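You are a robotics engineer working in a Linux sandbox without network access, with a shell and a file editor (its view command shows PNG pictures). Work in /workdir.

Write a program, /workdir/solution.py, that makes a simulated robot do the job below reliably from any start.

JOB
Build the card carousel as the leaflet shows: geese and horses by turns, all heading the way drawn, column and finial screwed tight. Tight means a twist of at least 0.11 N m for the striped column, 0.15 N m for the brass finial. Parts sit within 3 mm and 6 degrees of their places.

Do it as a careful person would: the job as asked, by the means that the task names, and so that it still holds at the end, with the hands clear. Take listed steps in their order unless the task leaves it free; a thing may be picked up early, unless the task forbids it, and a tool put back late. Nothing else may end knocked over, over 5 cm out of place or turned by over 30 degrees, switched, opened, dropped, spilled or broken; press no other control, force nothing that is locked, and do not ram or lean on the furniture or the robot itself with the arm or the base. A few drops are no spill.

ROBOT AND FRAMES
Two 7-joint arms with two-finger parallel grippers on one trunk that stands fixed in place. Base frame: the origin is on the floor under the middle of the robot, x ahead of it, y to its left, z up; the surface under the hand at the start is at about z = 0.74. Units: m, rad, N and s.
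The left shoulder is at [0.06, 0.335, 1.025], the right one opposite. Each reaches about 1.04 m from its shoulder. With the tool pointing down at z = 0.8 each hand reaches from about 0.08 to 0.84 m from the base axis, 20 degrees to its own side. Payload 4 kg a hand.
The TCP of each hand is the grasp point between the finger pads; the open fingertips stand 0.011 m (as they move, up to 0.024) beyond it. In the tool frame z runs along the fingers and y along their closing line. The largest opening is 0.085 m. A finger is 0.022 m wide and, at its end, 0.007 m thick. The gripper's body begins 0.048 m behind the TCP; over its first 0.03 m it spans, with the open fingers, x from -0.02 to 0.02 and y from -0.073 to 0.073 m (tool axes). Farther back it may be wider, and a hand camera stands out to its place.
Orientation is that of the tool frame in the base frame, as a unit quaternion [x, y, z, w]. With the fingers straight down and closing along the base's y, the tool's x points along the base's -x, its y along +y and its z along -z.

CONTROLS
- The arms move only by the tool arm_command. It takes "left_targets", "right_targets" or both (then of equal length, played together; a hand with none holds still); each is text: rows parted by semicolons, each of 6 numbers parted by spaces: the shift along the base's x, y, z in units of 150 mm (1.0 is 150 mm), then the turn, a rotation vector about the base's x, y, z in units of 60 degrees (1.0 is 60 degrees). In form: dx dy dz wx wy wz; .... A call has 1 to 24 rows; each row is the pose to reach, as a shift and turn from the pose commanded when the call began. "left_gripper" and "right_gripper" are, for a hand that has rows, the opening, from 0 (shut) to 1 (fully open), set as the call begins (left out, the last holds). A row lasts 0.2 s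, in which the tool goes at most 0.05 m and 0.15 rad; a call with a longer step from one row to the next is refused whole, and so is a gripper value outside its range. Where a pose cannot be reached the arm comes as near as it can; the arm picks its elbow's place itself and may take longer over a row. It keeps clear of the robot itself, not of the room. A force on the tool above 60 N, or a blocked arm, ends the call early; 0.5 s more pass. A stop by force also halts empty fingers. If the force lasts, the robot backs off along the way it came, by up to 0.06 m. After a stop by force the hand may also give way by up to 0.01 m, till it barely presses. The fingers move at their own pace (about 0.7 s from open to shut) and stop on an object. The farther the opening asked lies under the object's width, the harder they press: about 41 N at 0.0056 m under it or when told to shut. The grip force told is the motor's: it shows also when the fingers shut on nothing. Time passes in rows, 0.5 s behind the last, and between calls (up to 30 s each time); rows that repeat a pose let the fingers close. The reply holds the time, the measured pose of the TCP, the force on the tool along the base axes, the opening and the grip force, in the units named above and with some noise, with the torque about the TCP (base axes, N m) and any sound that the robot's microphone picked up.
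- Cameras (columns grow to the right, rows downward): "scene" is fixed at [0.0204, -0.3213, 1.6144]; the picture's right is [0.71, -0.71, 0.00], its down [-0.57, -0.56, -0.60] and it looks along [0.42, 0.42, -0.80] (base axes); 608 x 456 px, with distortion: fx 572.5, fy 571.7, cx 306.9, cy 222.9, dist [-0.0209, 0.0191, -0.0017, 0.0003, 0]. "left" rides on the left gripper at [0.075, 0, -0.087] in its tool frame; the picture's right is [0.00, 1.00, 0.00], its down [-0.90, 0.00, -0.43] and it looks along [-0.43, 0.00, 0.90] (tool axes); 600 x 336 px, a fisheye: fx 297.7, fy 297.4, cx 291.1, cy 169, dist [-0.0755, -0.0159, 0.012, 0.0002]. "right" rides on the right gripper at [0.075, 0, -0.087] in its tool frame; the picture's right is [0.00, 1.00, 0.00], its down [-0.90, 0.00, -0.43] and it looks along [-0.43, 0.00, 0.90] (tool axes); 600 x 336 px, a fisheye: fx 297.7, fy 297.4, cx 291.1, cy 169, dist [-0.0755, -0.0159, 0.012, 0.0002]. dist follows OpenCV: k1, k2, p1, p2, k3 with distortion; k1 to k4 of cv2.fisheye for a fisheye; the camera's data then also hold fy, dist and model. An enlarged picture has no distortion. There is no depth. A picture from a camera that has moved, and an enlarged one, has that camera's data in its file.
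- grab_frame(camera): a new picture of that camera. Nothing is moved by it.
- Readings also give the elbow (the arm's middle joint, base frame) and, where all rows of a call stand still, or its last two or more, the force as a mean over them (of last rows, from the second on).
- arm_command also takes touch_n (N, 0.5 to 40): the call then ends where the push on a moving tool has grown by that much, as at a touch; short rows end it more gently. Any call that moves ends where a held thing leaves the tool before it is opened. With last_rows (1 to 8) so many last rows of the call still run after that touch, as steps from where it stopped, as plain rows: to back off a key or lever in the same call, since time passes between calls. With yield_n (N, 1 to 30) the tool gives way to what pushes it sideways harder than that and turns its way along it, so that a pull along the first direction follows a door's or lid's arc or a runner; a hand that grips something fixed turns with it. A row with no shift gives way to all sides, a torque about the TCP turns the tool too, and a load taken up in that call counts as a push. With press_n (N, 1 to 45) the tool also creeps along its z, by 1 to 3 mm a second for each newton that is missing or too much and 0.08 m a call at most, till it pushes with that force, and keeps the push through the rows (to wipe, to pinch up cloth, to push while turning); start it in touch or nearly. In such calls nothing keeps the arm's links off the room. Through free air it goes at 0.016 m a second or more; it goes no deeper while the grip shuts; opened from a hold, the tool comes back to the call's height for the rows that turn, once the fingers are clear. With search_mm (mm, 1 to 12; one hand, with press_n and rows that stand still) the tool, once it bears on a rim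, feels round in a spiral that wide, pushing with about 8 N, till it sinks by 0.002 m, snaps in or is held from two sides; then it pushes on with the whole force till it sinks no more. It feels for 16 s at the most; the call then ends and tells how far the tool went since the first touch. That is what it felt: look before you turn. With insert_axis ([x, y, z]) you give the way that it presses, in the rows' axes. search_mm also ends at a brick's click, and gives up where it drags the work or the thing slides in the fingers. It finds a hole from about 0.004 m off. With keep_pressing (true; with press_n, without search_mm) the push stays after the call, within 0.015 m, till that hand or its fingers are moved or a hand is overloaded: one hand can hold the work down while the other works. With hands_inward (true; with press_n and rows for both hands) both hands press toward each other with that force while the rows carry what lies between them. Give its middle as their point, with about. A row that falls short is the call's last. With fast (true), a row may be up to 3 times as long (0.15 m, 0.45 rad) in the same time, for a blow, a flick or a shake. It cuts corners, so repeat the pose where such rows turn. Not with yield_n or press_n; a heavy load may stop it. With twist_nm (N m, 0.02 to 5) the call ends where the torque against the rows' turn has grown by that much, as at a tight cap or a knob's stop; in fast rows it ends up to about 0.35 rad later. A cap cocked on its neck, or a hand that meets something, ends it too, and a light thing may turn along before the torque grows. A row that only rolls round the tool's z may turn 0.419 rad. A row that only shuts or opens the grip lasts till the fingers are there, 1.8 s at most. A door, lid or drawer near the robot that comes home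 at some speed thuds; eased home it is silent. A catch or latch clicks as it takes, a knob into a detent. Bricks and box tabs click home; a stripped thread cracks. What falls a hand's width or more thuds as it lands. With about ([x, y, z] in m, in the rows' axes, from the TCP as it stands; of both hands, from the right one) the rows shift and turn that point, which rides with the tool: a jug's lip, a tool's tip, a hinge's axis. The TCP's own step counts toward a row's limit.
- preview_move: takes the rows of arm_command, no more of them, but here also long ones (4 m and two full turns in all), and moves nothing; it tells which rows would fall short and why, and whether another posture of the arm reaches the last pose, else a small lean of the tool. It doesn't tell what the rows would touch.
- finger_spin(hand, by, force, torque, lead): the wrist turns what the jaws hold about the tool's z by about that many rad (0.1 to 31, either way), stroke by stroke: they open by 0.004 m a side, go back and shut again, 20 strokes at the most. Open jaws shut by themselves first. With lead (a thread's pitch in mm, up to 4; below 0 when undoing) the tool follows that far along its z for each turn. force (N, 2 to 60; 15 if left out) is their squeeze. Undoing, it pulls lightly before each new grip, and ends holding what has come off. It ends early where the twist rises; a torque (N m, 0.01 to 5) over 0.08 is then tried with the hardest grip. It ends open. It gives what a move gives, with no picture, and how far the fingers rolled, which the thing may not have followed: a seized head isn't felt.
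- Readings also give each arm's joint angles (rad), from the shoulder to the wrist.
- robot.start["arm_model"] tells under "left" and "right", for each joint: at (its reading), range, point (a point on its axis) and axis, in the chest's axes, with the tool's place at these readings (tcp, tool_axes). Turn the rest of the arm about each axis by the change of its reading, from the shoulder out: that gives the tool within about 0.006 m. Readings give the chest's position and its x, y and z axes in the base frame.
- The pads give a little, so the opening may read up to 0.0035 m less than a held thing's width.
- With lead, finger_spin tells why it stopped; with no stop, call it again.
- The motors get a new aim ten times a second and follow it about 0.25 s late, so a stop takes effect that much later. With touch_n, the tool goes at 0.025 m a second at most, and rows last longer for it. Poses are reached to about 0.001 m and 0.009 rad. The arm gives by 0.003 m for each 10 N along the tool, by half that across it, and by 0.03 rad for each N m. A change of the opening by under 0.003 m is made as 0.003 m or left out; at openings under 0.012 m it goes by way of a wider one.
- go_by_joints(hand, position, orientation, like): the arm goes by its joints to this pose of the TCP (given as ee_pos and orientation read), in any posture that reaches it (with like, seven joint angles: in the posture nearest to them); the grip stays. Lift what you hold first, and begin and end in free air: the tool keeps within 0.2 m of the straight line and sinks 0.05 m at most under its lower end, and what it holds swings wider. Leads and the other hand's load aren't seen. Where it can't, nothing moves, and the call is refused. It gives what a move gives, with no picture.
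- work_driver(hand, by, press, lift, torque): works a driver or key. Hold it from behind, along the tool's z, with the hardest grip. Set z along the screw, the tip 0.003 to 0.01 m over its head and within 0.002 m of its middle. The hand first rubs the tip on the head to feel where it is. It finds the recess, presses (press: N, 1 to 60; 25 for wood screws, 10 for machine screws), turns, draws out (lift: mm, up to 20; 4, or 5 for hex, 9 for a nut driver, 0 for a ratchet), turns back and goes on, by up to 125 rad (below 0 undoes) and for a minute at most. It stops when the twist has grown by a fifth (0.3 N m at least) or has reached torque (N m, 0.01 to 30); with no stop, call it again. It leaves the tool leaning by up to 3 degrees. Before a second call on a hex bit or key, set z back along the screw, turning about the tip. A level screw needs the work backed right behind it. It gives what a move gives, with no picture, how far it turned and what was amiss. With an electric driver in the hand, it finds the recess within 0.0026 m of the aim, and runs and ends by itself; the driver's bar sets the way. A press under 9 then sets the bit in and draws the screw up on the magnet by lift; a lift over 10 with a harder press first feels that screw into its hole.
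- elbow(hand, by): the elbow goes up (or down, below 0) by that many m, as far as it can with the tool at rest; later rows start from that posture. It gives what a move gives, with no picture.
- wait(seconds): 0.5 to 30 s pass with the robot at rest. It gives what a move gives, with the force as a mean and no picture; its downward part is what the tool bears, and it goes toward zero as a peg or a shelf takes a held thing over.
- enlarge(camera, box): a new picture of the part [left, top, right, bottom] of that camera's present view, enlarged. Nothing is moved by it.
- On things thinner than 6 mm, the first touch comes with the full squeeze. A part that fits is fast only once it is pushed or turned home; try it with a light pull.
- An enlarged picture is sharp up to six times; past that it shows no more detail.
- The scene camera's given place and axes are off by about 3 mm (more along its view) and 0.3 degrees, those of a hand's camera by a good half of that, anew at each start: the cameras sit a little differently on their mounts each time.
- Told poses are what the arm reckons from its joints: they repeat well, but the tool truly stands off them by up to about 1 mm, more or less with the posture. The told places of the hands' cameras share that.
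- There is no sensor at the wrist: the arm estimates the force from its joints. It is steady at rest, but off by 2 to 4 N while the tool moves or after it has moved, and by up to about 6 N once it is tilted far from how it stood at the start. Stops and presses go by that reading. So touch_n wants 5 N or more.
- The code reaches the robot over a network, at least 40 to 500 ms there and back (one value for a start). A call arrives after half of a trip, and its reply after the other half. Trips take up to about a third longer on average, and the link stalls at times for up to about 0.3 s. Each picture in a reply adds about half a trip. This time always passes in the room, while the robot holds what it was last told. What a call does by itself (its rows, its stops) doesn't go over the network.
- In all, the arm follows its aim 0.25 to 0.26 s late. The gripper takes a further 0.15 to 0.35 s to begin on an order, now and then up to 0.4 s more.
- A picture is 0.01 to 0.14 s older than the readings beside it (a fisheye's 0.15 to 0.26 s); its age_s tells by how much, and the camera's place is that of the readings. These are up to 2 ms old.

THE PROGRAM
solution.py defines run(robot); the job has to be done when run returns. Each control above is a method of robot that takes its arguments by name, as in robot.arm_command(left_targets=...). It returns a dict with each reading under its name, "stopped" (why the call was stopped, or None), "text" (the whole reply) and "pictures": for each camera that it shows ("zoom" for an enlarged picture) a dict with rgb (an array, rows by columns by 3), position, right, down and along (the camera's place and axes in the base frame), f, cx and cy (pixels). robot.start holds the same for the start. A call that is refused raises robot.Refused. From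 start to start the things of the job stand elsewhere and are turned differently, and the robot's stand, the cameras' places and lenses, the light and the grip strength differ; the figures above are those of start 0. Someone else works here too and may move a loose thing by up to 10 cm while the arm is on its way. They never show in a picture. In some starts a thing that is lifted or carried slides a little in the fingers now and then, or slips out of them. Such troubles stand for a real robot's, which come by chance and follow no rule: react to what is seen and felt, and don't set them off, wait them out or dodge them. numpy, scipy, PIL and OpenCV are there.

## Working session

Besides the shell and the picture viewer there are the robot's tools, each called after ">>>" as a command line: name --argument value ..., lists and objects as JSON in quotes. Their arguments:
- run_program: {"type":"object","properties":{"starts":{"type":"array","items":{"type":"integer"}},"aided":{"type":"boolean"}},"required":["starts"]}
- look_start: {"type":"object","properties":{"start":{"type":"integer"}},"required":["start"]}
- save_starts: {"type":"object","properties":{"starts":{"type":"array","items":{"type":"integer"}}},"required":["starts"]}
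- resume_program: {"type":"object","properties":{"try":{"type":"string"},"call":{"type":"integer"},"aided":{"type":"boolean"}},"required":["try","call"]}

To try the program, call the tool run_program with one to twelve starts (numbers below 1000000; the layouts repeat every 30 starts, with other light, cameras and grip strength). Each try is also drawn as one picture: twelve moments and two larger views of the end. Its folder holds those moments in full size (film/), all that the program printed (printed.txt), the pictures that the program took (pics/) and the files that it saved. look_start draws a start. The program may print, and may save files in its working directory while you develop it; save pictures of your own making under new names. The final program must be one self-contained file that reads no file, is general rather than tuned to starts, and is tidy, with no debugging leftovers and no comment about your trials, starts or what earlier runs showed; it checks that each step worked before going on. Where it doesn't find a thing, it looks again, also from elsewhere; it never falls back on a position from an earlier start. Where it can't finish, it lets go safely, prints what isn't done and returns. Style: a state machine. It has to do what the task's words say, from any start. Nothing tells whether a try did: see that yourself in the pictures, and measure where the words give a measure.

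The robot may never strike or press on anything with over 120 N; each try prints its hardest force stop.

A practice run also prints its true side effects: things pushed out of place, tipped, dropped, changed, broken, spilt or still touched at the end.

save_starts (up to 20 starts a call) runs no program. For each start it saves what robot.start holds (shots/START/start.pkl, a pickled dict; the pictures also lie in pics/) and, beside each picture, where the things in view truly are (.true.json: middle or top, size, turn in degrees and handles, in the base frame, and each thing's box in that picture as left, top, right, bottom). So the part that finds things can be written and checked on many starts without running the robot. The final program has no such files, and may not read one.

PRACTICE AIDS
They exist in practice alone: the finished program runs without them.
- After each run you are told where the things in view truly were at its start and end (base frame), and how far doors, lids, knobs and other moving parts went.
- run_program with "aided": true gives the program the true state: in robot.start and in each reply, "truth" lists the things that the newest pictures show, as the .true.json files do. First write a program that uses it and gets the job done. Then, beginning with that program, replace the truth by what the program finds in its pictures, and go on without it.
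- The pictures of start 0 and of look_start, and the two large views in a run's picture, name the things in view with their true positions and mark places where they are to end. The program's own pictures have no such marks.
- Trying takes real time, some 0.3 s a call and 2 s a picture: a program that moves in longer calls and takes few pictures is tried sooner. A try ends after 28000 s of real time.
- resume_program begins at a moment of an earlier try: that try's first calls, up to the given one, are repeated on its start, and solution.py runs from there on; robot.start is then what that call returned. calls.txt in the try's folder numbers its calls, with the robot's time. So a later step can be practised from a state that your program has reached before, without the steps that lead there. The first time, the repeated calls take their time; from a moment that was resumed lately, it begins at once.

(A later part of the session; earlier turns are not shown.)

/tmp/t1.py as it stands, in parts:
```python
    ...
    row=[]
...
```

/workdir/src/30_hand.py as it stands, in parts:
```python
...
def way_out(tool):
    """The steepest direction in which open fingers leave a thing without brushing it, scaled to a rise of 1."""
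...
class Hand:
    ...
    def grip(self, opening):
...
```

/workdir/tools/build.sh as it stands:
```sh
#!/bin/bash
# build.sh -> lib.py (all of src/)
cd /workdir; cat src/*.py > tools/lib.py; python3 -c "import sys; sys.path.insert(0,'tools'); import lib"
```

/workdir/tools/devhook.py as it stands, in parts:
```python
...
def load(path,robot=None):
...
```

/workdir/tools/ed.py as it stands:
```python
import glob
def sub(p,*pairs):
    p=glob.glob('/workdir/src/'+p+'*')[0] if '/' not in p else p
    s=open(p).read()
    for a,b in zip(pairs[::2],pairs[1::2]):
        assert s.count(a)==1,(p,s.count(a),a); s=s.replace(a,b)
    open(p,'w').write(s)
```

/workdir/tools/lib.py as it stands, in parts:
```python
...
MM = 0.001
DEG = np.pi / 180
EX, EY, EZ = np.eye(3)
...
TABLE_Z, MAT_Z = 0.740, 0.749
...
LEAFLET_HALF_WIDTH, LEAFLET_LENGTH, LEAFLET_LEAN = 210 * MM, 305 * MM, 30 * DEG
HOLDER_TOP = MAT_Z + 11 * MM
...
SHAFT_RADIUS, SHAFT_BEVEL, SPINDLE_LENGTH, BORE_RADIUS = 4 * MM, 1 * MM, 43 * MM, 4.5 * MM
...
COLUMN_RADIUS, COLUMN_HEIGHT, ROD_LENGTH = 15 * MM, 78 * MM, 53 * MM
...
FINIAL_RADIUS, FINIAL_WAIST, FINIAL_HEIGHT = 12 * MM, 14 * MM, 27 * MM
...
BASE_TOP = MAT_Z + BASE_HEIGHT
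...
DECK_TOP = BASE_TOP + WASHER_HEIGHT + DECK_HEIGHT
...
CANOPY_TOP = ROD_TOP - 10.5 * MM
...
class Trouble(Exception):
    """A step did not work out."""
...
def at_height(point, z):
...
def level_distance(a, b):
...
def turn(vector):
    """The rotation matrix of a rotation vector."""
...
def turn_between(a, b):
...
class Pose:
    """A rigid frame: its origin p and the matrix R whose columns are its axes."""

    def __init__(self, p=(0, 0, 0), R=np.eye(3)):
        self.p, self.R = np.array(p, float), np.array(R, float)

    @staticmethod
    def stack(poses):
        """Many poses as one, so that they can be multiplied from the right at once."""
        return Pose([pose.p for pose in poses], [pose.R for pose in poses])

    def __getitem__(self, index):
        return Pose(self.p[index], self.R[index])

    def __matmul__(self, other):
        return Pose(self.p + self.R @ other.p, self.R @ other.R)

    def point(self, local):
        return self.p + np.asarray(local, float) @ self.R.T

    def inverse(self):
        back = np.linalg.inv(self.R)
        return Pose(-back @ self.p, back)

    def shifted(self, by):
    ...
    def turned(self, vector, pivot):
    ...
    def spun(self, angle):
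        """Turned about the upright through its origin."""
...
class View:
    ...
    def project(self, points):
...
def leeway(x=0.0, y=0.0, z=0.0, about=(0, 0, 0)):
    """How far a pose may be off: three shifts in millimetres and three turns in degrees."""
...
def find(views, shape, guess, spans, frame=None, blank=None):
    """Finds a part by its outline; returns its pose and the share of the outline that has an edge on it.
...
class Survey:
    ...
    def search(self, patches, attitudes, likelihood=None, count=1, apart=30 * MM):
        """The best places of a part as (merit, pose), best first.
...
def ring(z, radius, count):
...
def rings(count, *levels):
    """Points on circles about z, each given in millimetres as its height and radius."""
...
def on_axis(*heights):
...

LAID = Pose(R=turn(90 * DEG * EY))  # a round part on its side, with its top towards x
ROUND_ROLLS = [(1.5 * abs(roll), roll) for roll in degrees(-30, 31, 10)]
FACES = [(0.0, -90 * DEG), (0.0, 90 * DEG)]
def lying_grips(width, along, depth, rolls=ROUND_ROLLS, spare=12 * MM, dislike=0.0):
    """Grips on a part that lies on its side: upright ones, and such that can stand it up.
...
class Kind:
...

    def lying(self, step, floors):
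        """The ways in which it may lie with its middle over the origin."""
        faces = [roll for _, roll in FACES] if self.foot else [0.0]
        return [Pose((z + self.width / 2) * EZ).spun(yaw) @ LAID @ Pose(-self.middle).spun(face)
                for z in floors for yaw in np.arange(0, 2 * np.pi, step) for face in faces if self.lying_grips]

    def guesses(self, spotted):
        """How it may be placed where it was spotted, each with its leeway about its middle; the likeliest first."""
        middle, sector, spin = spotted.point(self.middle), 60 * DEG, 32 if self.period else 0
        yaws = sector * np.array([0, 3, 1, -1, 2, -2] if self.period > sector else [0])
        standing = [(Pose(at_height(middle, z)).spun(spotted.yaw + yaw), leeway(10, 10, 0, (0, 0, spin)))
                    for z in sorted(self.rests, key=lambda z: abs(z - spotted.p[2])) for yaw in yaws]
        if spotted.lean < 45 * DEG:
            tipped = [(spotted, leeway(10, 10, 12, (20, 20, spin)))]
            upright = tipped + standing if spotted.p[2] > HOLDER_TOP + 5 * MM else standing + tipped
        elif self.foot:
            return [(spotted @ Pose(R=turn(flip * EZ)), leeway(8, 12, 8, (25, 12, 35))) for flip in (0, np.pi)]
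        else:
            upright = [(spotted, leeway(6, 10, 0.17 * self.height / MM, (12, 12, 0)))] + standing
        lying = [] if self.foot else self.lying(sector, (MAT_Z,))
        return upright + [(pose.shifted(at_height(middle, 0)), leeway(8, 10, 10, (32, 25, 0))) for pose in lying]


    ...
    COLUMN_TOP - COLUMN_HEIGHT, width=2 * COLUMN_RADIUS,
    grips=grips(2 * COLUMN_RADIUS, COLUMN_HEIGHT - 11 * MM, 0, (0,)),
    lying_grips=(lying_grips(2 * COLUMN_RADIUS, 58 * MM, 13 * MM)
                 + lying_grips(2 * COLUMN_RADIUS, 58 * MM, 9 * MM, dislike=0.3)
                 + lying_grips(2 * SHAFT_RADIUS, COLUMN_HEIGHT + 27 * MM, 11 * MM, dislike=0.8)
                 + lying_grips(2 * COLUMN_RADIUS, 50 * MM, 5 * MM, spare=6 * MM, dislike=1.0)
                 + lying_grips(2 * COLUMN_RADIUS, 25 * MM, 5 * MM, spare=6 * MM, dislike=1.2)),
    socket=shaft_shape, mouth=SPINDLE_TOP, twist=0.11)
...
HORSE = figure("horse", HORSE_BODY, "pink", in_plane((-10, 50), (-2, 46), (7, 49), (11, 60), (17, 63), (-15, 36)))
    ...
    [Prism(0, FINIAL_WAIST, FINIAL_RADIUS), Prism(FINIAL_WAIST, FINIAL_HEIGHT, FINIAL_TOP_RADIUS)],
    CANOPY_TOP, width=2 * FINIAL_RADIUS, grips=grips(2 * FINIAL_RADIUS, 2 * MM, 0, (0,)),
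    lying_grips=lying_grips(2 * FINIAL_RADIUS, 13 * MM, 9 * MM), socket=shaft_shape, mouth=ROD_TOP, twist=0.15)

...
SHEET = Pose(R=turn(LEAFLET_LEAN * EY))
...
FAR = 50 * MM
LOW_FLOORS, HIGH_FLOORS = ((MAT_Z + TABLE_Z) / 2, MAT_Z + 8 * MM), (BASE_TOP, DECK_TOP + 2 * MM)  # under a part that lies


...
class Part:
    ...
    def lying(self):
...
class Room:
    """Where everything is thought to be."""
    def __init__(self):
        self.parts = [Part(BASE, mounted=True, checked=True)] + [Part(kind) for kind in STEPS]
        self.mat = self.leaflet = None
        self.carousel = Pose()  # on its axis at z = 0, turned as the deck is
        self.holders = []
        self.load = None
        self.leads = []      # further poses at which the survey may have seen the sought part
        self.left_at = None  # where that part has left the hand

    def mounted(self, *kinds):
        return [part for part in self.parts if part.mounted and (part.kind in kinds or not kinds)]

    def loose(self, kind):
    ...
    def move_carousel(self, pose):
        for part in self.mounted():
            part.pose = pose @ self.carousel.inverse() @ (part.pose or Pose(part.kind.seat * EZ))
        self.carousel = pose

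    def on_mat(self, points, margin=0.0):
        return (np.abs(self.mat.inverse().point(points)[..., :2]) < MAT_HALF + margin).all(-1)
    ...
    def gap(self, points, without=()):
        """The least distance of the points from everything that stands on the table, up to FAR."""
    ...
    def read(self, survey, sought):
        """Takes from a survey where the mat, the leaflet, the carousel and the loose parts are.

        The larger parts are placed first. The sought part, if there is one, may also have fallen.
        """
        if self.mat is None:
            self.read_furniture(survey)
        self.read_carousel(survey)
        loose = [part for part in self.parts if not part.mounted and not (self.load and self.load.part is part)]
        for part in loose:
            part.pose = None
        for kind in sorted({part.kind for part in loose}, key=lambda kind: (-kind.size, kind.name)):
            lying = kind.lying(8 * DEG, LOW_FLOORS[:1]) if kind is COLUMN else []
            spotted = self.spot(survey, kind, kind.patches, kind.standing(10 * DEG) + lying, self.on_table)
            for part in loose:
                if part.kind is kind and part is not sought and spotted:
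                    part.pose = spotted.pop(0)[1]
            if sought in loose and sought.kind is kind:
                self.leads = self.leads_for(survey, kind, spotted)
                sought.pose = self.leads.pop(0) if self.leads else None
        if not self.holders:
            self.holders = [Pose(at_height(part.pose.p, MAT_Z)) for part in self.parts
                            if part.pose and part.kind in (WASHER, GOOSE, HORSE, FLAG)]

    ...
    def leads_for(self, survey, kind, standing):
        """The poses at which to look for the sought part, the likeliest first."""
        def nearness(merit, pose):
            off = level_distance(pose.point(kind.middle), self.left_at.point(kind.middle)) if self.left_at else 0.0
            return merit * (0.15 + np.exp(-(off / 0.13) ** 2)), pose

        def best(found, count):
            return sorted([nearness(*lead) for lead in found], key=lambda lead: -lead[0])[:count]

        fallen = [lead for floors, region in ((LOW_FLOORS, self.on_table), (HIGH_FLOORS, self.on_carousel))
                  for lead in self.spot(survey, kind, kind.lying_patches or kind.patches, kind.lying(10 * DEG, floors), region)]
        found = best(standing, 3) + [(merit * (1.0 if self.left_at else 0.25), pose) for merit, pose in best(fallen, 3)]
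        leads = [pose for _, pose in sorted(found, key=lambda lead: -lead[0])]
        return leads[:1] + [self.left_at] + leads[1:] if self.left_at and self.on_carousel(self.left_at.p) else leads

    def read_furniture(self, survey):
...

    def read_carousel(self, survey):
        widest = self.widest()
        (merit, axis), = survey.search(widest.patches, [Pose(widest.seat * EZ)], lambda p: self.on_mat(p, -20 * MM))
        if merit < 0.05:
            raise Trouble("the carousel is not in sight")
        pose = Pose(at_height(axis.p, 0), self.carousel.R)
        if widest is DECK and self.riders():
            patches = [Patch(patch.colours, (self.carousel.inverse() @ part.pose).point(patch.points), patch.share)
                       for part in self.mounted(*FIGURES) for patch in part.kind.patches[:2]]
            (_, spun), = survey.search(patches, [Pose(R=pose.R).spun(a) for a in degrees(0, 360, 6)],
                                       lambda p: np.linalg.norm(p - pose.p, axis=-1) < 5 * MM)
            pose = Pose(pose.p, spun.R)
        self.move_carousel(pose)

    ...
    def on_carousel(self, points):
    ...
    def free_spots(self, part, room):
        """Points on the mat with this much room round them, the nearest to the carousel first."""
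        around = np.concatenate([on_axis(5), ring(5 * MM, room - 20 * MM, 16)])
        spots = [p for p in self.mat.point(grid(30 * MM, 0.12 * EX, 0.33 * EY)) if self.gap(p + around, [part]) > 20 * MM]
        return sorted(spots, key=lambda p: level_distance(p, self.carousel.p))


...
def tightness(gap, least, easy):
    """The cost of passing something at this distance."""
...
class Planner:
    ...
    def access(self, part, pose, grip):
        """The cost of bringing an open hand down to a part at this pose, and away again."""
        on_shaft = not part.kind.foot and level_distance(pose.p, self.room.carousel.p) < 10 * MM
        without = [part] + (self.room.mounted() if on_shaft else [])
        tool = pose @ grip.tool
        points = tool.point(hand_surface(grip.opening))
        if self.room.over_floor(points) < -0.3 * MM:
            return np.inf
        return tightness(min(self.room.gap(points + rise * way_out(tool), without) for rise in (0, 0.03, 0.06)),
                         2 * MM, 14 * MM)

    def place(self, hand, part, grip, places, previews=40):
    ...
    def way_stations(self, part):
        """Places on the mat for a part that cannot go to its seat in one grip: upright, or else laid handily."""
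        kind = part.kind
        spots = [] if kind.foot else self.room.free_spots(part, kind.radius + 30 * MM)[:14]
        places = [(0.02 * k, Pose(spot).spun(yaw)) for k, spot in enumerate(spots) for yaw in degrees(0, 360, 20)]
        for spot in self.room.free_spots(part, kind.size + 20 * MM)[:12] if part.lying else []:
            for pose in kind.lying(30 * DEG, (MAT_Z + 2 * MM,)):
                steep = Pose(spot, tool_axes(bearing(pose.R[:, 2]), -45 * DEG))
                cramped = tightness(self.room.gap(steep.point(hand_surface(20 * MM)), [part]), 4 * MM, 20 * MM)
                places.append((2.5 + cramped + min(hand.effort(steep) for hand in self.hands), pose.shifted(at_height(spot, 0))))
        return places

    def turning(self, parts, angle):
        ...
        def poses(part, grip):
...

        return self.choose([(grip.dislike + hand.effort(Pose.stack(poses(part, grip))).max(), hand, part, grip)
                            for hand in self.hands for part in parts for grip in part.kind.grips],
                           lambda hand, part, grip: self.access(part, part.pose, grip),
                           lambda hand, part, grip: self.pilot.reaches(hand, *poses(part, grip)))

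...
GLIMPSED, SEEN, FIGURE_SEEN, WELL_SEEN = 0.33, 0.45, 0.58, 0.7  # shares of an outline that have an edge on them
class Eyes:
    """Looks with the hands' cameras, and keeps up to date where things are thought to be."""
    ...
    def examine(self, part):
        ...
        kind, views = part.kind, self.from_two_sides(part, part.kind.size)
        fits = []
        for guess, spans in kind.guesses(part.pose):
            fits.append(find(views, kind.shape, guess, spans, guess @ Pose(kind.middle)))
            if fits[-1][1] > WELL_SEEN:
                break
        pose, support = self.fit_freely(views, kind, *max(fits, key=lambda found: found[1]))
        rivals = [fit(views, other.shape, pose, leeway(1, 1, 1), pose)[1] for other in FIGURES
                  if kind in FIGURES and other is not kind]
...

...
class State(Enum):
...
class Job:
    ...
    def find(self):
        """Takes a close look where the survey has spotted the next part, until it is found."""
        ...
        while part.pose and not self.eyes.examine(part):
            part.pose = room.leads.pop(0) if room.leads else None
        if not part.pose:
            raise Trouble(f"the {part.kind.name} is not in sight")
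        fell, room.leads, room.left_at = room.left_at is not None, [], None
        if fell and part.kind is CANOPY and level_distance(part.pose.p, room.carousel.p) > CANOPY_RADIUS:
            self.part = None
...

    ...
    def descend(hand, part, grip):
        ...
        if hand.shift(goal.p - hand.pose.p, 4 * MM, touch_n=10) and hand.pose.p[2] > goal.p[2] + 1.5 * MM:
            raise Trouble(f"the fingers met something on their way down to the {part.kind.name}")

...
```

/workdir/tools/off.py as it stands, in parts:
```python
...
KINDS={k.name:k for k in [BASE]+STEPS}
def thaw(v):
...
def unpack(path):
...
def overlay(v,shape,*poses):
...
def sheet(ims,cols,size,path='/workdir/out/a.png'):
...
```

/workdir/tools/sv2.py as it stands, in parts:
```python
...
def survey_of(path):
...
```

View /workdir/out/a.png

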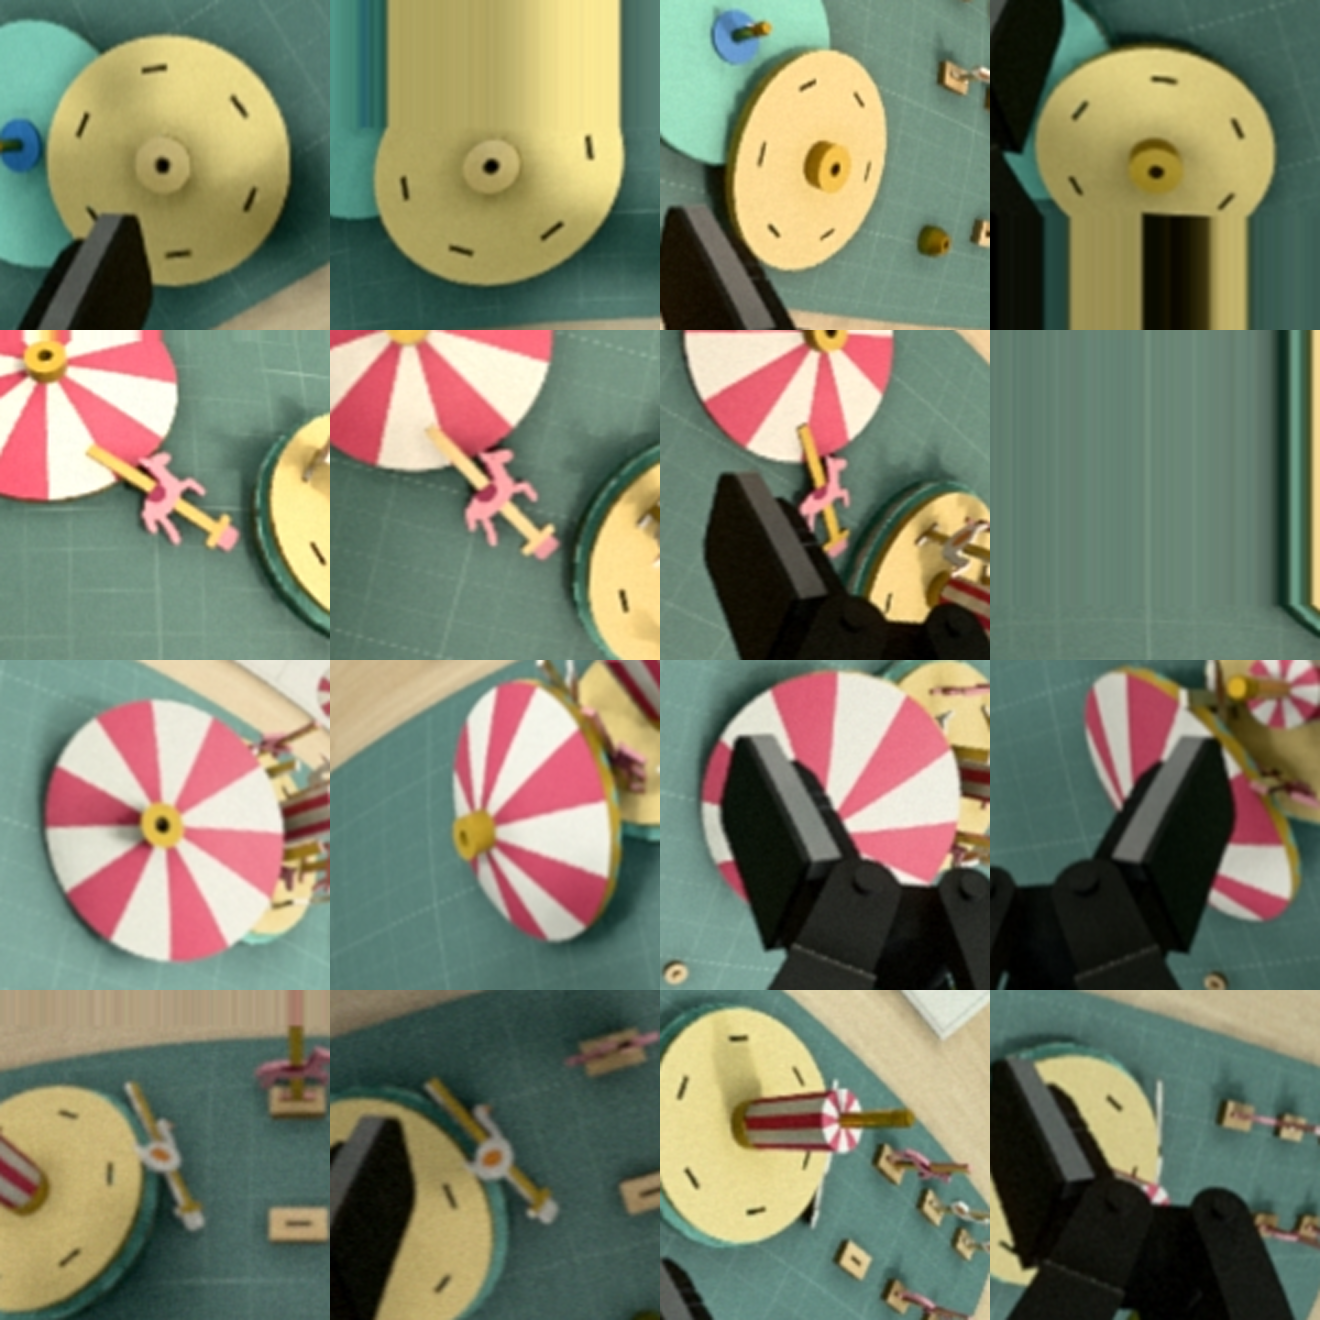

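```bash
cd /workdir && cat > tools/cases.py <<'E'
# saved surveys with a fallen part: (name, survey path, state path, truth)
import sys; sys.path.insert(0,"/workdir/tools")
from sv2 import *
import re
class U(pickle.Unpickler):
    def persistent_load(s,i): return KINDS[i[1]] if i[0]=='kind' else None
def new_cases(run):
    for d in sorted(glob.glob('runs/%s_start*'%run)):
        seen={}
        for f in sorted(glob.glob(d+'/state_*.pkl')):
            j=U(open(f,'rb')).load()
            n=j.eyes.surveys+1
            if j.state is not State.SURVEY or not j.room.left_at or not j.part or not os.path.exists(d+'/truth%d.pkl'%n): continue
            T=[t for t in pickle.load(open(d+'/truth%d.pkl'%n,'rb')) if t['name'].endswith(j.part.kind.name)]
            T=[t for t in T if t['centre'][2]<.83 and (t['tilt']>8 or not j.part.kind.foot)]
            key=(j.step,tuple(T[-1]['centre'])) if T else None
            seen[key]=seen.get(key,0)+1
            if T and seen[key]<=2: yield '%s/%d %s'%(d[-2:],n,j.part.kind.name),d+'/views%d.pkl'%n,j.room,j.part,T[-1],None
def old_cases():
    for r in range(49,54):
        for f in sorted(glob.glob('runs/043_start%d/fallen_*.pkl'%r)):
            V,t=pickle.load(open(f,'rb')); k=KINDS[t['name'].split()[-1]]
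            if t['tilt']<45: continue
            room=Room()
            for p in room.parts[:4 if r in(49,51,52) else 3]: p.mounted=p.checked=True
            part=room.loose(k)[0]
            if k in FIGURES: room.parts=[p for p in room.parts if p.kind is not k or p is part]
            room.left_at=Pose(np.array(t['centre'])+[.04,.03,.06])
            yield '%d %s'%(r,f[25:-4]),'runs/043_start%d/viewsD.pkl'%r,room,part,t,V
E
cat > /tmp/t.py <<'E'
from cases import *
for name,path,room,part,t,V in new_cases('046'):
    S,c=survey_of(path); k=part.kind; room.read(S,part); t0=time.time()
    att=k.lying(10*DEG,LOW_FLOORS+HIGH_FLOORS) or [Pose(z*EZ) for z in np.arange(.749,.81,.012)]
    F=S.search(k.lying_patches or k.patches,att,room.on_table,30)
    d=[level_distance(p.point(k.middle),t['centre']) for m,p in F]; n=next((i for i in range(30) if d[i]<.03),None)
    print(name,t['centre'],t['tilt'],'rank',n,n is not None and '%.3f d%.0f z%.0f'%(F[n][0],d[n]*1000,F[n][1].point(k.middle)[2]*1000),'best %.2f'%F[0][0],'leads',[int(1000*level_distance(p.point(k.middle),t['centre'])) for p in [part.pose]+room.leads if p],'%.0fs'%(time.time()-t0),flush=True)
E
cp /tmp/t.py tools/t1.py; python3 tools/t1.py
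```

```text
54/2 washer [0.514, -0.046, 0.771] 0 rank 0 0.867 d3 z763 best 0.87 leads [3, 0, 33, 434] 0s
54/3 goose [0.626, -0.281, 0.749] 99 rank 0 0.937 d3 z746 best 0.94 leads [3, 53, 83, 54, 101, 26] 1s
54/4 finial [0.395, -0.06, 0.76] 113 rank 0 0.767 d2 z756 best 0.77 leads [2, 50, 2, 96, 128, 222, 197] 1s
55/3 deck [0.456, -0.107, 0.777] 12 rank 0 0.878 d4 z774 best 0.88 leads [55, 45, 54] 0s
55/4 deck [0.456, -0.107, 0.777] 12 rank 0 0.904 d2 z774 best 0.90 leads [54, 58, 57] 0s
55/7 horse [0.524, 0.104, 0.759] 80 rank 0 0.900 d6 z758 best 0.90 leads [5, 54, 38, 99, 32, 157, 3] 1s
55/8 horse [0.524, 0.104, 0.759] 80 rank 0 0.581 d4 z758 best 0.58 leads [4, 54, 76, 43, 123, 21, 68] 1s
56/2 column [0.547, -0.026, 0.814] 0 rank 5 0.459 d26 z800 best 0.68 leads [2, 23, 26, 6, 28, 25, 30] 1s
56/4 canopy [0.578, 0.026, 0.816] 39 rank 0 0.573 d6 z809 best 0.57 leads [25, 19, 45] 1s
56/5 canopy [0.578, 0.026, 0.816] 39 rank 0 0.487 d4 z809 best 0.49 leads [14, 30, 76] 1s
57/2 goose [0.528, -0.061, 0.766] 80 rank 15 0.479 d2 z758 best 0.96 leads [1, 52, 41, 31, 29, 6, 83] 1s
57/3 goose [0.528, -0.061, 0.766] 80 rank 6 0.691 d2 z770 best 0.95 leads [2, 52, 37, 228, 21, 83, 85] 1s
59/2 deck [0.545, -0.129, 0.772] 16 rank 0 0.816 d2 z762 best 0.82 leads [35, 2, 56] 0s
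```

```bash
cd /workdir && awk -F'[][ ]' '$2>=560' runs/046_start55/log.txt | grep "_examine\|_fit_freely" | head -3 | cut -c1-200; awk -F'[][ ]' '$2>=273' runs/046_start57/log.txt | grep "_examine\|_fit_freely" | head -3 | cut -c1-200; awk -F'[][ ]' '$2>=462' runs/046_start59/log.txt | grep "_examine\|_fit_freely\|TRUTH\|TROUBLE\|==" | head -14 | cut -c1-200; python3 tools/mont.py out/a.png 1 1000 runs/046_start55/f142*.jpg runs/046_start57/f061*.jpg
```

```text
[566 1718s]    f136_horse_examine sup 0.34 p [549.  147.1 758.7] loc [ 9.5 -0.2 -4.3] rot [ -7.2 -11.4 -31.7] TRUE d[ 1. -0.  9.] tilt 80 yaw -31.0 (est lean 99.9 yaw 43)
[566 1721s]    f137_horse_examine sup 0.28 p [547.4 144.2 768.3] loc [-8.8  9.8 -1. ] rot [ 17.4  11.5 -19.5] TRUE d[1. 1. 7.] tilt 80 yaw -31.0 (est lean 108.9 yaw -166)
[566 1723s]    f138_horse_fit_freely sup 0.34 p [549.1 147.1 758.7] loc [-0.1 -0.1  0. ] rot [ 0.1  0.2 -4.5] TRUE d[ 1. -0.  9.] tilt 80 yaw -31.0 (est lean 99.7 yaw 46)
[277 814s]    f055_goose_examine sup 0.48 p [484.5 -82.9 757.8] loc [-3.3 12.7  1.1] rot [11.3  0.8 40.8] TRUE d[-2.  1. -1.] tilt 80 yaw -48.0 (est lean 79.9 yaw 14)
[277 817s]    f056_goose_examine sup 0.47 p [484.8 -82.7 757.7] loc [  3.3 -12.8   1.5] rot [-11.2  -0.8  40.5] TRUE d[-2.  0. -0.] tilt 80 yaw -48.0 (est lean 80.0 yaw -166)
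[277 818s]    f057_goose_fit_freely sup 0.39 p [484.1 -82.5 758.8] loc [-1.1 -0.4 -0. ] rot [-0.8  0.5  9.3] TRUE d[-1. -0. -1.] tilt 80 yaw -48.0 (est lean 80.9 yaw 18)
[465 1340s] !! TROUBLE the left arm did not get through: the held thing left the tool (injected)
[465 1340s] == RECOVER horse 8 t=892 previews 238
[467 1343s] == SURVEY horse 8 t=896 previews 238
[486 1373s]    TRUTH [([0.398, -0.056, 0.824], -107.0, 0), ([0.486, -0.038, 0.824], 131.0, 0), ([0.458, -0.123, 0.9], 11.0, 0), ([0.458, -0.123, 0.88], 12.0, 0), ([0.459, -0.123, 0.824], 11.0, 0), ([0
[486 1379s] == FIND horse 8 t=923 previews 255
[490 1393s]    f108_horse_examine sup 0.18 p [ 516.  -125.8  775.3] loc [-7.1 11.2 -8.1] rot [-1.6 -0.4 34.3] TRUE d[-7. 12. 50.] tilt 0 yaw 11.0 (est lean 91.4 yaw -167)
[490 1396s]    f109_horse_examine sup 0.18 p [ 505.7 -134.3  783.3] loc [13.7 -3.2  3.5] rot [ 12.9  -3.3 -38.3] TRUE d[ 3. 14. 50.] tilt 0 yaw 11.0 (est lean 100.8 yaw -190)
[490 1397s]    f110_horse_fit_freely sup 0.17 p [ 516.5 -124.8  779.2] loc [-1.4 -3.6 -0.7] rot [-7.5  6.3  6.6] TRUE d[-9. 11. 55.] tilt 0 yaw 11.0 (est lean 101.1 yaw -157)
[496 1416s]    f111_horse_examine sup 0.89 p [ 458.4 -123.3  772.8] loc [-0.8 -0.9 -0.6] rot [ 0.1  0.  -0.8] TRUE d[1. 0. 1.] tilt 0 yaw 11.0 (est lean 0.1 yaw 11)
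[496 1418s]    f112_horse_fit_freely sup 0.89 p [ 458.4 -123.3  772.8] loc [-0.  0.  0.] rot [-0.  0.  0.] TRUE d[1. 0. 1.] tilt 0 yaw 11.0 (est lean 0.1 yaw 11)
[496 1418s] == PICK horse 8 t=953 previews 263
[506 1447s] == MOUNT horse 8 t=980 previews 267
[524 1480s] == CHECK horse 8 t=1000 previews 271
[533 1505s]    f119_horse_fit_freely sup 0.87 p [ 458.3 -122.3  773.6] loc [ 0.  -0.   0.2] rot [-0. -0. -0.] TRUE d[ 1. -1. -0.] tilt 0 yaw 12.0 (est lean 0.0 yaw 11)
```

View /workdir/out/a.png

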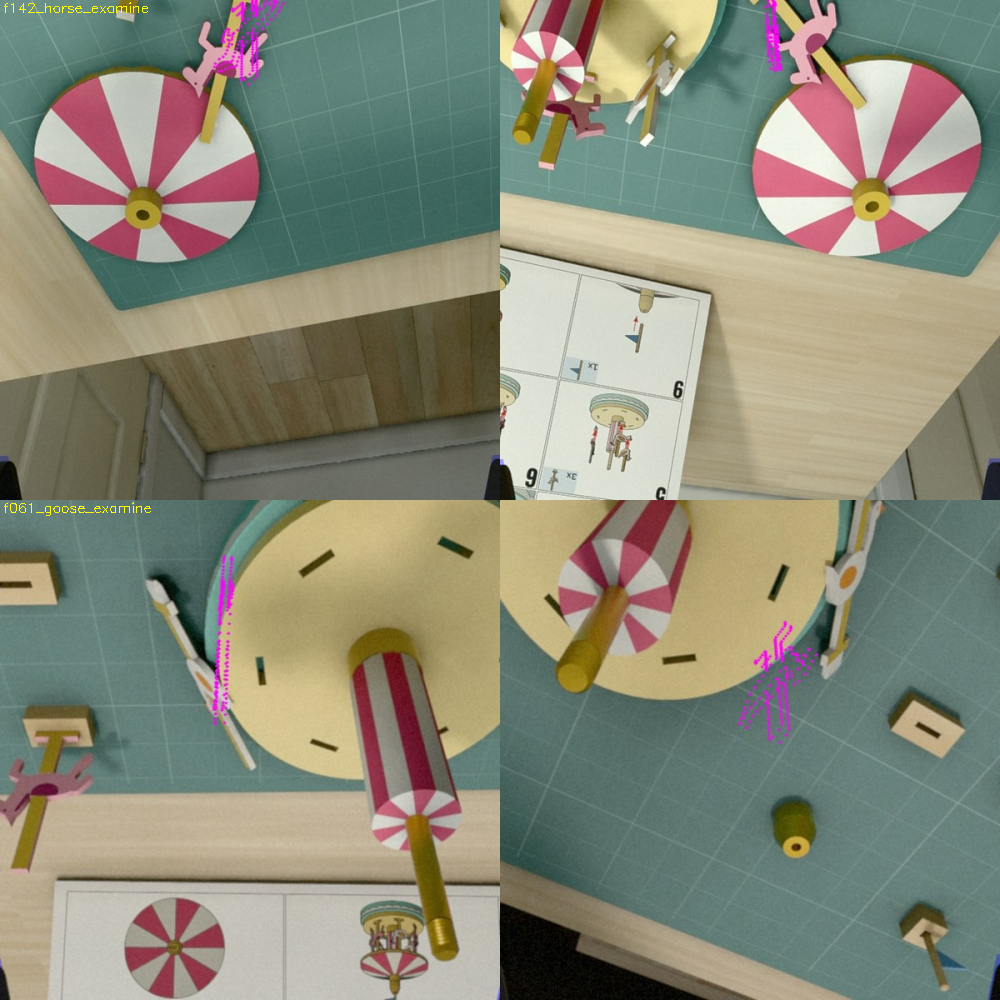

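```bash
cd /workdir && cat > /tmp/t.py <<'E'
import sys; sys.path.insert(0,'/workdir/tools')
from off import *
import json,collections
for d in sorted(glob.glob('runs/046_start*')):
    C=collections.Counter()
    for f in sorted(glob.glob(d+'/f*.pkl')):
        V=pickle.load(open(f,'rb'))[0]
        for v in V: C['wide' if v.f<400 else 'ok']+=1
    print(d,C)
for n in (136,142):
  V,g,p=unpack(glob.glob('runs/046_start55/f%d*.pkl'%n)[0])
  for v in V: print(v.f,v.middle,v.rgb.shape,v.project(g.point(HORSE.middle)),v.eye*1000,v.told.R[:,2].round(2).tolist(),g.point(HORSE.middle)*1000)
E
python3 /tmp/t.py; ls runs/046_start55/pics | sed -n '1,6p;200,204p'; grep -n "enlarge" runs/046_start55/calls.txt | sed -n '1,3p;130,134p'; cat runs/046_start55/pics/000_left.json; cat start0/pics/000_left.json
```

```text
runs/046_start54 Counter({'ok': 199, 'wide': 2})
runs/046_start55 Counter({'ok': 553, 'wide': 2})
runs/046_start56 Counter({'ok': 234, 'wide': 2})
runs/046_start57 Counter({'ok': 602, 'wide': 1})
runs/046_start58 Counter({'ok': 71})
runs/046_start59 Counter({'ok': 183, 'wide': 2})
804.1 [296.5 433.8] (600, 600, 3) [296.7 326.8] [530.3  98.9 970.2] [-0.17, 0.0, -0.98] [521.   99.  758.5]
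792.2 [300.2 435.6] (600, 600, 3) [299.3 330. ] [382.3 135.1 912.3] [0.75, -0.2, -0.64] [521.   99.  758.5]
797.8 [301.9 433.4] (600, 600, 3) [298.2   4.1] [ 457.3  -80.5 1153.1] [0.2, 0.74, -0.64] [495.2  58.1 800.9]
801.4 [296.7 437.1] (600, 600, 3) [297.3   2.5] [ 356.2   20.5 1152.9] [0.75, 0.2, -0.63] [495.2  58.1 800.9]
000_left.json
000_left.png
000_right.json
000_right.png
000_scene.json
000_scene.png
1350_left.png
1354_left.json
1354_left.png
1358_left.json
1358_left.png
44:44 53.1 s enlarge
86:86 100.2 s enlarge
90:90 103.3 s enlarge
1058:1058 1655.9 s enlarge
1062:1062 1659.5 s enlarge
1066:1066 1677.6 s enlarge
1070:1070 1681.3 s enlarge
1114:1114 1748.7 s enlarge
{"position": [0.2989, 0.0423, 1.1185], "right": [0.0003, 1.0, -0.0008], "down": [0.903, 0.0002, 0.4295], "along": [0.4295, -0.0008, -0.903], "f": 297.7, "cx": 291.1, "cy": 169.0, "fy": 297.4, "dist": [-0.0755, -0.0159, 0.012, 0.0002], "model": "fisheye", "age_s": 0.204}{"position": [0.413, 0.2388, 1.1442], "right": [0.0011, 1.0, -0.0012], "down": [0.9019, -0.0005, 0.432], "along": [0.432, -0.0015, -0.9019], "f": 297.7, "cx": 291.1, "cy": 169.0, "fy": 297.4, "dist": [-0.0755, -0.0159, 0.012, 0.0002], "model": "fisheye", "age_s": 0.207}
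```

```bash
cd /workdir && cp -r src out/src_046 && cat > /tmp/e.py <<'E'
import sys; sys.path.insert(0,'/workdir/tools')
from ed import sub
sub('25_kinds','''    def lying(self, step, floors):
        """The ways in which it may lie with its middle over the origin."""
        faces = [roll for _, roll in FACES] if self.foot else [0.0]
        return [Pose((z + self.width / 2) * EZ).spun(yaw) @ LAID @ Pose(-self.middle).spun(face)
                for z in floors for yaw in np.arange(0, 2 * np.pi, step) for face in faces if self.lying_grips]
''','''    def fallen(self, step, floors):
        """The ways in which it may lie on these floors with its middle over the origin; a disc may be propped up."""
        faces = [roll for _, roll in FACES] if self.foot else [0.0]
        tipped = [Pose(R=turn(lean * DEG * EY)) @ Pose(-self.middle).spun(face)
                  for lean in ([90] if self.lying_grips else [2, 15, 28, 41]) for face in faces]
        return [Pose((z - pose.point(self.surface)[:, 2].min()) * EZ).spun(yaw) @ pose
                for pose in tipped for z in floors for yaw in np.arange(0, 2 * np.pi, step)]
''',
'''            upright = tipped + standing if spotted.p[2] > HOLDER_TOP + 5 * MM else standing + tipped
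''','''            upright = tipped + standing if spotted.p[2] > max(self.rests) + 3 * MM else standing + tipped
''',
'''        lying = [] if self.foot else self.lying(sector, (MAT_Z,))
        return upright + [(pose.shifted(at_height(middle, 0)), leeway(8, 10, 10, (32, 25, 0))) for pose in lying]
''','''        lying = self.fallen(sector, (MAT_Z,)) if self.lying_grips and not self.foot else []
        return upright + [(pose.shifted(at_height(middle, 0)), leeway(8, 10, 10, (32, 25, 0))) for pose in lying]

    def second_guesses(self, pose):
        """For a slim part of which only the pole has been fitted: rolled any way about it, and with either end first."""
        poses = [pose, pose.turned(np.pi * pose.R[:, 0], pose.point(self.middle))] if self.foot and pose.lean > 20 * DEG else []
        return [(guess, leeway(3, 3, 10, (4, 4, 180))) for guess in poses]
''',
'''    grips=grips(2 * COLUMN_RADIUS, COLUMN_HEIGHT - 11 * MM, 0, (0,)),
''','''    grips=grips(2 * COLUMN_RADIUS, COLUMN_HEIGHT - 11 * MM, 0, (0,)) + leaning_grips(2 * COLUMN_RADIUS, 52 * MM),
''',
'''                 + lying_grips(2 * COLUMN_RADIUS, 50 * MM, 5 * MM, spare=6 * MM, dislike=1.0)
''','''                 + lying_grips(2 * SHAFT_RADIUS, COLUMN_HEIGHT + 27 * MM, 5 * MM, spare=6 * MM, dislike=1.1)
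                 + lying_grips(2 * COLUMN_RADIUS, 50 * MM, 5 * MM, spare=6 * MM, dislike=1.0)
''',
'''grips=grips(2 * FINIAL_RADIUS, 2 * MM, 0, (0,)),
''','''
    grips=grips(2 * FINIAL_RADIUS, 2 * MM, 0, (0,)) + leaning_grips(2 * FINIAL_RADIUS, 1 * MM),
''',
'''CANOPY_TOP, width=2 * FINIAL_RADIUS, ''','''CANOPY_TOP, width=2 * FINIAL_RADIUS,''',
'''LAID = Pose(''','''def leaning_grips(width, lowest):
    """Grips on a round part that stands too close to something for an upright hand."""
    return [replace(grip, dislike=1.0) for grip in grips(width, lowest, 3 * MM, (-25, 25), range(0, 360, 30))]


LAID = Pose(''')
sub('45_eyes','''        fits = []
        for guess, spans in kind.guesses(part.pose):
            fits.append(find(views, kind.shape, guess, spans, guess @ Pose(kind.middle)))
            if fits[-1][1] > WELL_SEEN:
                break
        pose, support = self.fit_freely(views, kind, *max(fits, key=lambda found: found[1]))
''','''        pose, support = self.fit_best(views, kind, kind.guesses(part.pose), part.pose, 0.0)
        pose, support = self.fit_freely(views, kind, *self.fit_best(views, kind, kind.second_guesses(pose), pose, support))
''',
'''    @staticmethod
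    def fit_freely(''','''    @staticmethod
    def fit_best(views, kind, guesses, pose, support):
        """Tries to better a fit from one guess after another, until the part is well seen."""
        for guess, spans in guesses:
            if support < WELL_SEEN:
                found = find(views, kind.shape, guess, spans, guess @ Pose(kind.middle))
                pose, support = found if found[1] > support else (pose, support)
        return pose, support

    @staticmethod
    def fit_freely(''',
'''        part.pose = pose
        return True
''','''        part.pose = pose
        self.room.fit_leaflet_behind(part)
        return True
''')
sub('35_room','''kind.lying(8 * DEG, LOW_FLOORS[:1])''','''kind.fallen(8 * DEG, LOW_FLOORS[:1])''',
'''kind.lying(10 * DEG, floors), region)]''','''kind.fallen(10 * DEG, floors), region)]''',
'''LOW_FLOORS, HIGH_FLOORS = ((MAT_Z + TABLE_Z) / 2, MAT_Z + 8 * MM), (BASE_TOP, DECK_TOP + 2 * MM)  # under a part that lies
''','''LOW_FLOORS = ((MAT_Z + TABLE_Z) / 2, MAT_Z + 8 * MM)  # under a part that has fallen, flat or propped
HIGH_FLOORS = (BASE_TOP, DECK_TOP + 2 * MM, CANOPY_TOP - 26 * MM)  # the same on the carousel
''',
'''        self.left_at = None  # where that part has left the hand
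''','''        self.left_at = None  # where that part has left the hand
        self.blanks = []     # points at which it was not found
        self.bumps = []      # poses that a hand could not get down to
''',
'''        def nearness(merit, pose):
            off = level_distance(pose.point(kind.middle), self.left_at.point(kind.middle)) if self.left_at else 0.0
            return merit * (0.15 + np.exp(-(off / 0.13) ** 2)), pose

        def best(found, count):
            return sorted([nearness(*lead) for lead in found], key=lambda lead: -lead[0])[:count]
''','''        def weighed(merit, pose):
            middle = pose.point(kind.middle)
            off = level_distance(middle, self.left_at.point(kind.middle)) if self.left_at else 0.0
            tried = sum(np.linalg.norm(middle - blank) < 15 * MM for blank in self.blanks)
            return merit * (0.15 + np.exp(-(off / 0.13) ** 2)) * 0.4 ** tried, pose

        def best(found, count):
            return sorted([weighed(*lead) for lead in found], key=lambda lead: -lead[0])[:count]
''',
'''        return leads[:1] + [self.left_at] + leads[1:] if self.left_at and self.on_carousel(self.left_at.p) else leads
''','''        seated = self.left_at and self.on_carousel(self.left_at.p) and self.left_at.p[2] < kind.mouth
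        return [self.left_at] + leads if seated else leads
''',
'''    def read_carousel(self, survey):''','''    def fit_leaflet_behind(self, part):
        """Puts the leaflet back as far as a well measured part seems to reach into it."""
        x, y, _ = (self.leaflet @ SHEET).inverse().point(part.pose.point(part.kind.surface)).T
        depth = x[np.abs(y) < LEAFLET_HALF_WIDTH - 20 * MM].max(initial=0.0)
        self.leaflet = self.leaflet @ Pose(min(depth / np.cos(LEAFLET_LEAN), 8 * MM) * EX)

    def read_carousel(self, survey):''',
'''        around = np.concatenate([on_axis(5), ring(5 * MM, room - 20 * MM, 16)])
''','''        around = np.concatenate([on_axis(5), ring(5 * MM, room - 20 * MM, 16), rings(12, (80, 55), (125, 55))])
''')
sub('40_plan','''kind.lying(30 * DEG''','''kind.fallen(30 * DEG''',
'''        return tightness(min(self.room.gap(points + rise * way_out(tool), without) for rise in (0, 0.03, 0.06)),
                         2 * MM, 14 * MM)
''','''        gap = min(self.room.gap(points + rise * way_out(tool), without) for rise in (0, 0.015, 0.035, 0.06))
        bumps = sum(np.linalg.norm(tool.p - bump.p) < 6 * MM and turn_between(tool, bump) < 20 * DEG for bump in self.room.bumps)
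        return tightness(gap, 0.5 * MM, 14 * MM) + 2 * MM / (gap + 0.1 * MM) + 2 * bumps
''',
'''for part in parts for grip in part.kind.grips],''','''for part in parts for grip in part.kind.grips
                            if part.kind.foot or not grip.dislike],''')
sub('50_job','''            part.pose = room.leads.pop(0) if room.leads else None
''','''            room.blanks.append(part.middle)
            part.pose = room.leads.pop(0) if room.leads else None
''',
'''        fell, room.leads, room.left_at = room.left_at is not None, [], None
''','''        fell, room.leads, room.blanks, room.left_at = room.left_at is not None, [], [], None
''',
'''    @staticmethod
    def descend(hand, part, grip):''','''    def descend(self, hand, part, grip):''',
'''            raise Trouble(f"the fingers met something''','''            self.room.bumps.append(goal)
            raise Trouble(f"the fingers met something''')
E
python3 /tmp/e.py && bash tools/build.sh && grep -n "\.lying(" src/*.py; cat > tools/t2.py <<'E'
# leads for fallen parts, and the close fit from the best lead on whatever close views were saved near it
from cases import *
def close_views(path,kind,c):
    best=None
    for f in glob.glob(os.path.dirname(path)+'/f*_%s_examine.pkl'%kind.name):
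        V,g,p,sp,fr,T=pickle.load(open(f,'rb')); off=max(np.abs(v.project(np.array(c))-300).max() for v in V)
        if any(t['name'].endswith(kind.name) and np.allclose(t['centre'],c,atol=.002) for t in T or []) and (not best or off<best[0]): best=off,V
    return best and [thaw(v) for v in best[1]]
ims=[]
for name,path,room,part,t,V in (old_cases() if sys.argv[1]=='old' else new_cases(sys.argv[1])):
    k=part.kind
    if len(sys.argv)>2 and k.name not in sys.argv[2:]: continue
    S,c=survey_of(path); room.blanks=[]; t0=time.time(); room.read(S,part); L=[p for p in [part.pose]+room.leads if p]
    d=[np.linalg.norm(p.point(k.middle)-t['centre']) for p in L]; n=next((i for i in range(len(L)) if d[i]<.03),None)
    s='%s tilt %d rank %s (%.0fs)'%(name,t['tilt'],n,time.time()-t0); t0=time.time()
    V=[thaw(v) for v in V] if V else close_views(path,k,t['centre'])
    if n is not None and V:
        p,su=Eyes.fit_best(V,k,k.guesses(L[n]),L[n],0.); s+=' d%.0f lean %.0f: %.2f'%(d[n]*1000,L[n].lean/DEG,su)
        p,su=Eyes.fit_best(V,k,k.second_guesses(p),p,su); s+=' %.2f'%su; p,su=Eyes.fit_freely(V,k,p,su)
        s+=' %.2f d%s tilt %.0f %.0fs'%(su,((np.array(t['centre'])-p.point(k.middle))*1000).round(),p.lean/DEG,time.time()-t0); ims.append(overlay(V[0],k.shape,p))
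    print(s,flush=True)
sheet(ims,7,228,'/workdir/out/%s.png'%sys.argv[1])
E
(python3 tools/t2.py old > /tmp/old.txt 2>&1 &) ; python3 tools/t2.py 046
```

```text
54/2 washer tilt 0 rank 0 (8s) d1 lean 0: 0.91 0.91 0.91 d[ 0.  1. -1.] tilt 0 2s
54/3 goose tilt 99 rank 0 (6s) d4 lean 90: 0.86 0.86 0.86 d[-0. -0. -0.] tilt 99 4s
54/4 finial tilt 113 rank 0 (5s) d3 lean 0: 0.91 0.91 0.91 d[ 1.  0. -0.] tilt 113 6s
55/3 deck tilt 12 rank 0 (12s) d3 lean 15: 0.98 0.98 0.98 d[1. 0. 2.] tilt 12 5s
55/4 deck tilt 12 rank 0 (12s) d5 lean 2: 0.98 0.98 0.98 d[1. 0. 2.] tilt 12 5s
55/7 horse tilt 80 rank 2 (6s) d6 lean 90: 0.44 0.77 0.77 d[-1. -1. -0.] tilt 80 17s
55/8 horse tilt 80 rank None (7s)
56/2 column tilt 0 rank 0 (7s) d2 lean 0: 0.71 0.71 0.71 d[2. 0. 0.] tilt 0 2s
56/4 canopy tilt 39 rank 0 (18s) d3 lean 41: 0.90 0.90 0.90 d[1. 2. 1.] tilt 39 3s
56/5 canopy tilt 39 rank 0 (17s) d3 lean 41: 0.90 0.90 0.90 d[1. 2. 1.] tilt 39 2s
57/2 goose tilt 80 rank 2 (5s) d5 lean 90: 0.39 0.76 0.76 d[-1. -1. -0.] tilt 80 11s
57/3 goose tilt 80 rank 0 (5s) d5 lean 90: 0.38 0.47 0.77 d[-1. -1. -0.] tilt 80 15s
59/2 deck tilt 16 rank 1 (12s) d3 lean 2: 0.97 0.97 0.97 d[-0. -0.  0.] tilt 17 5s
```

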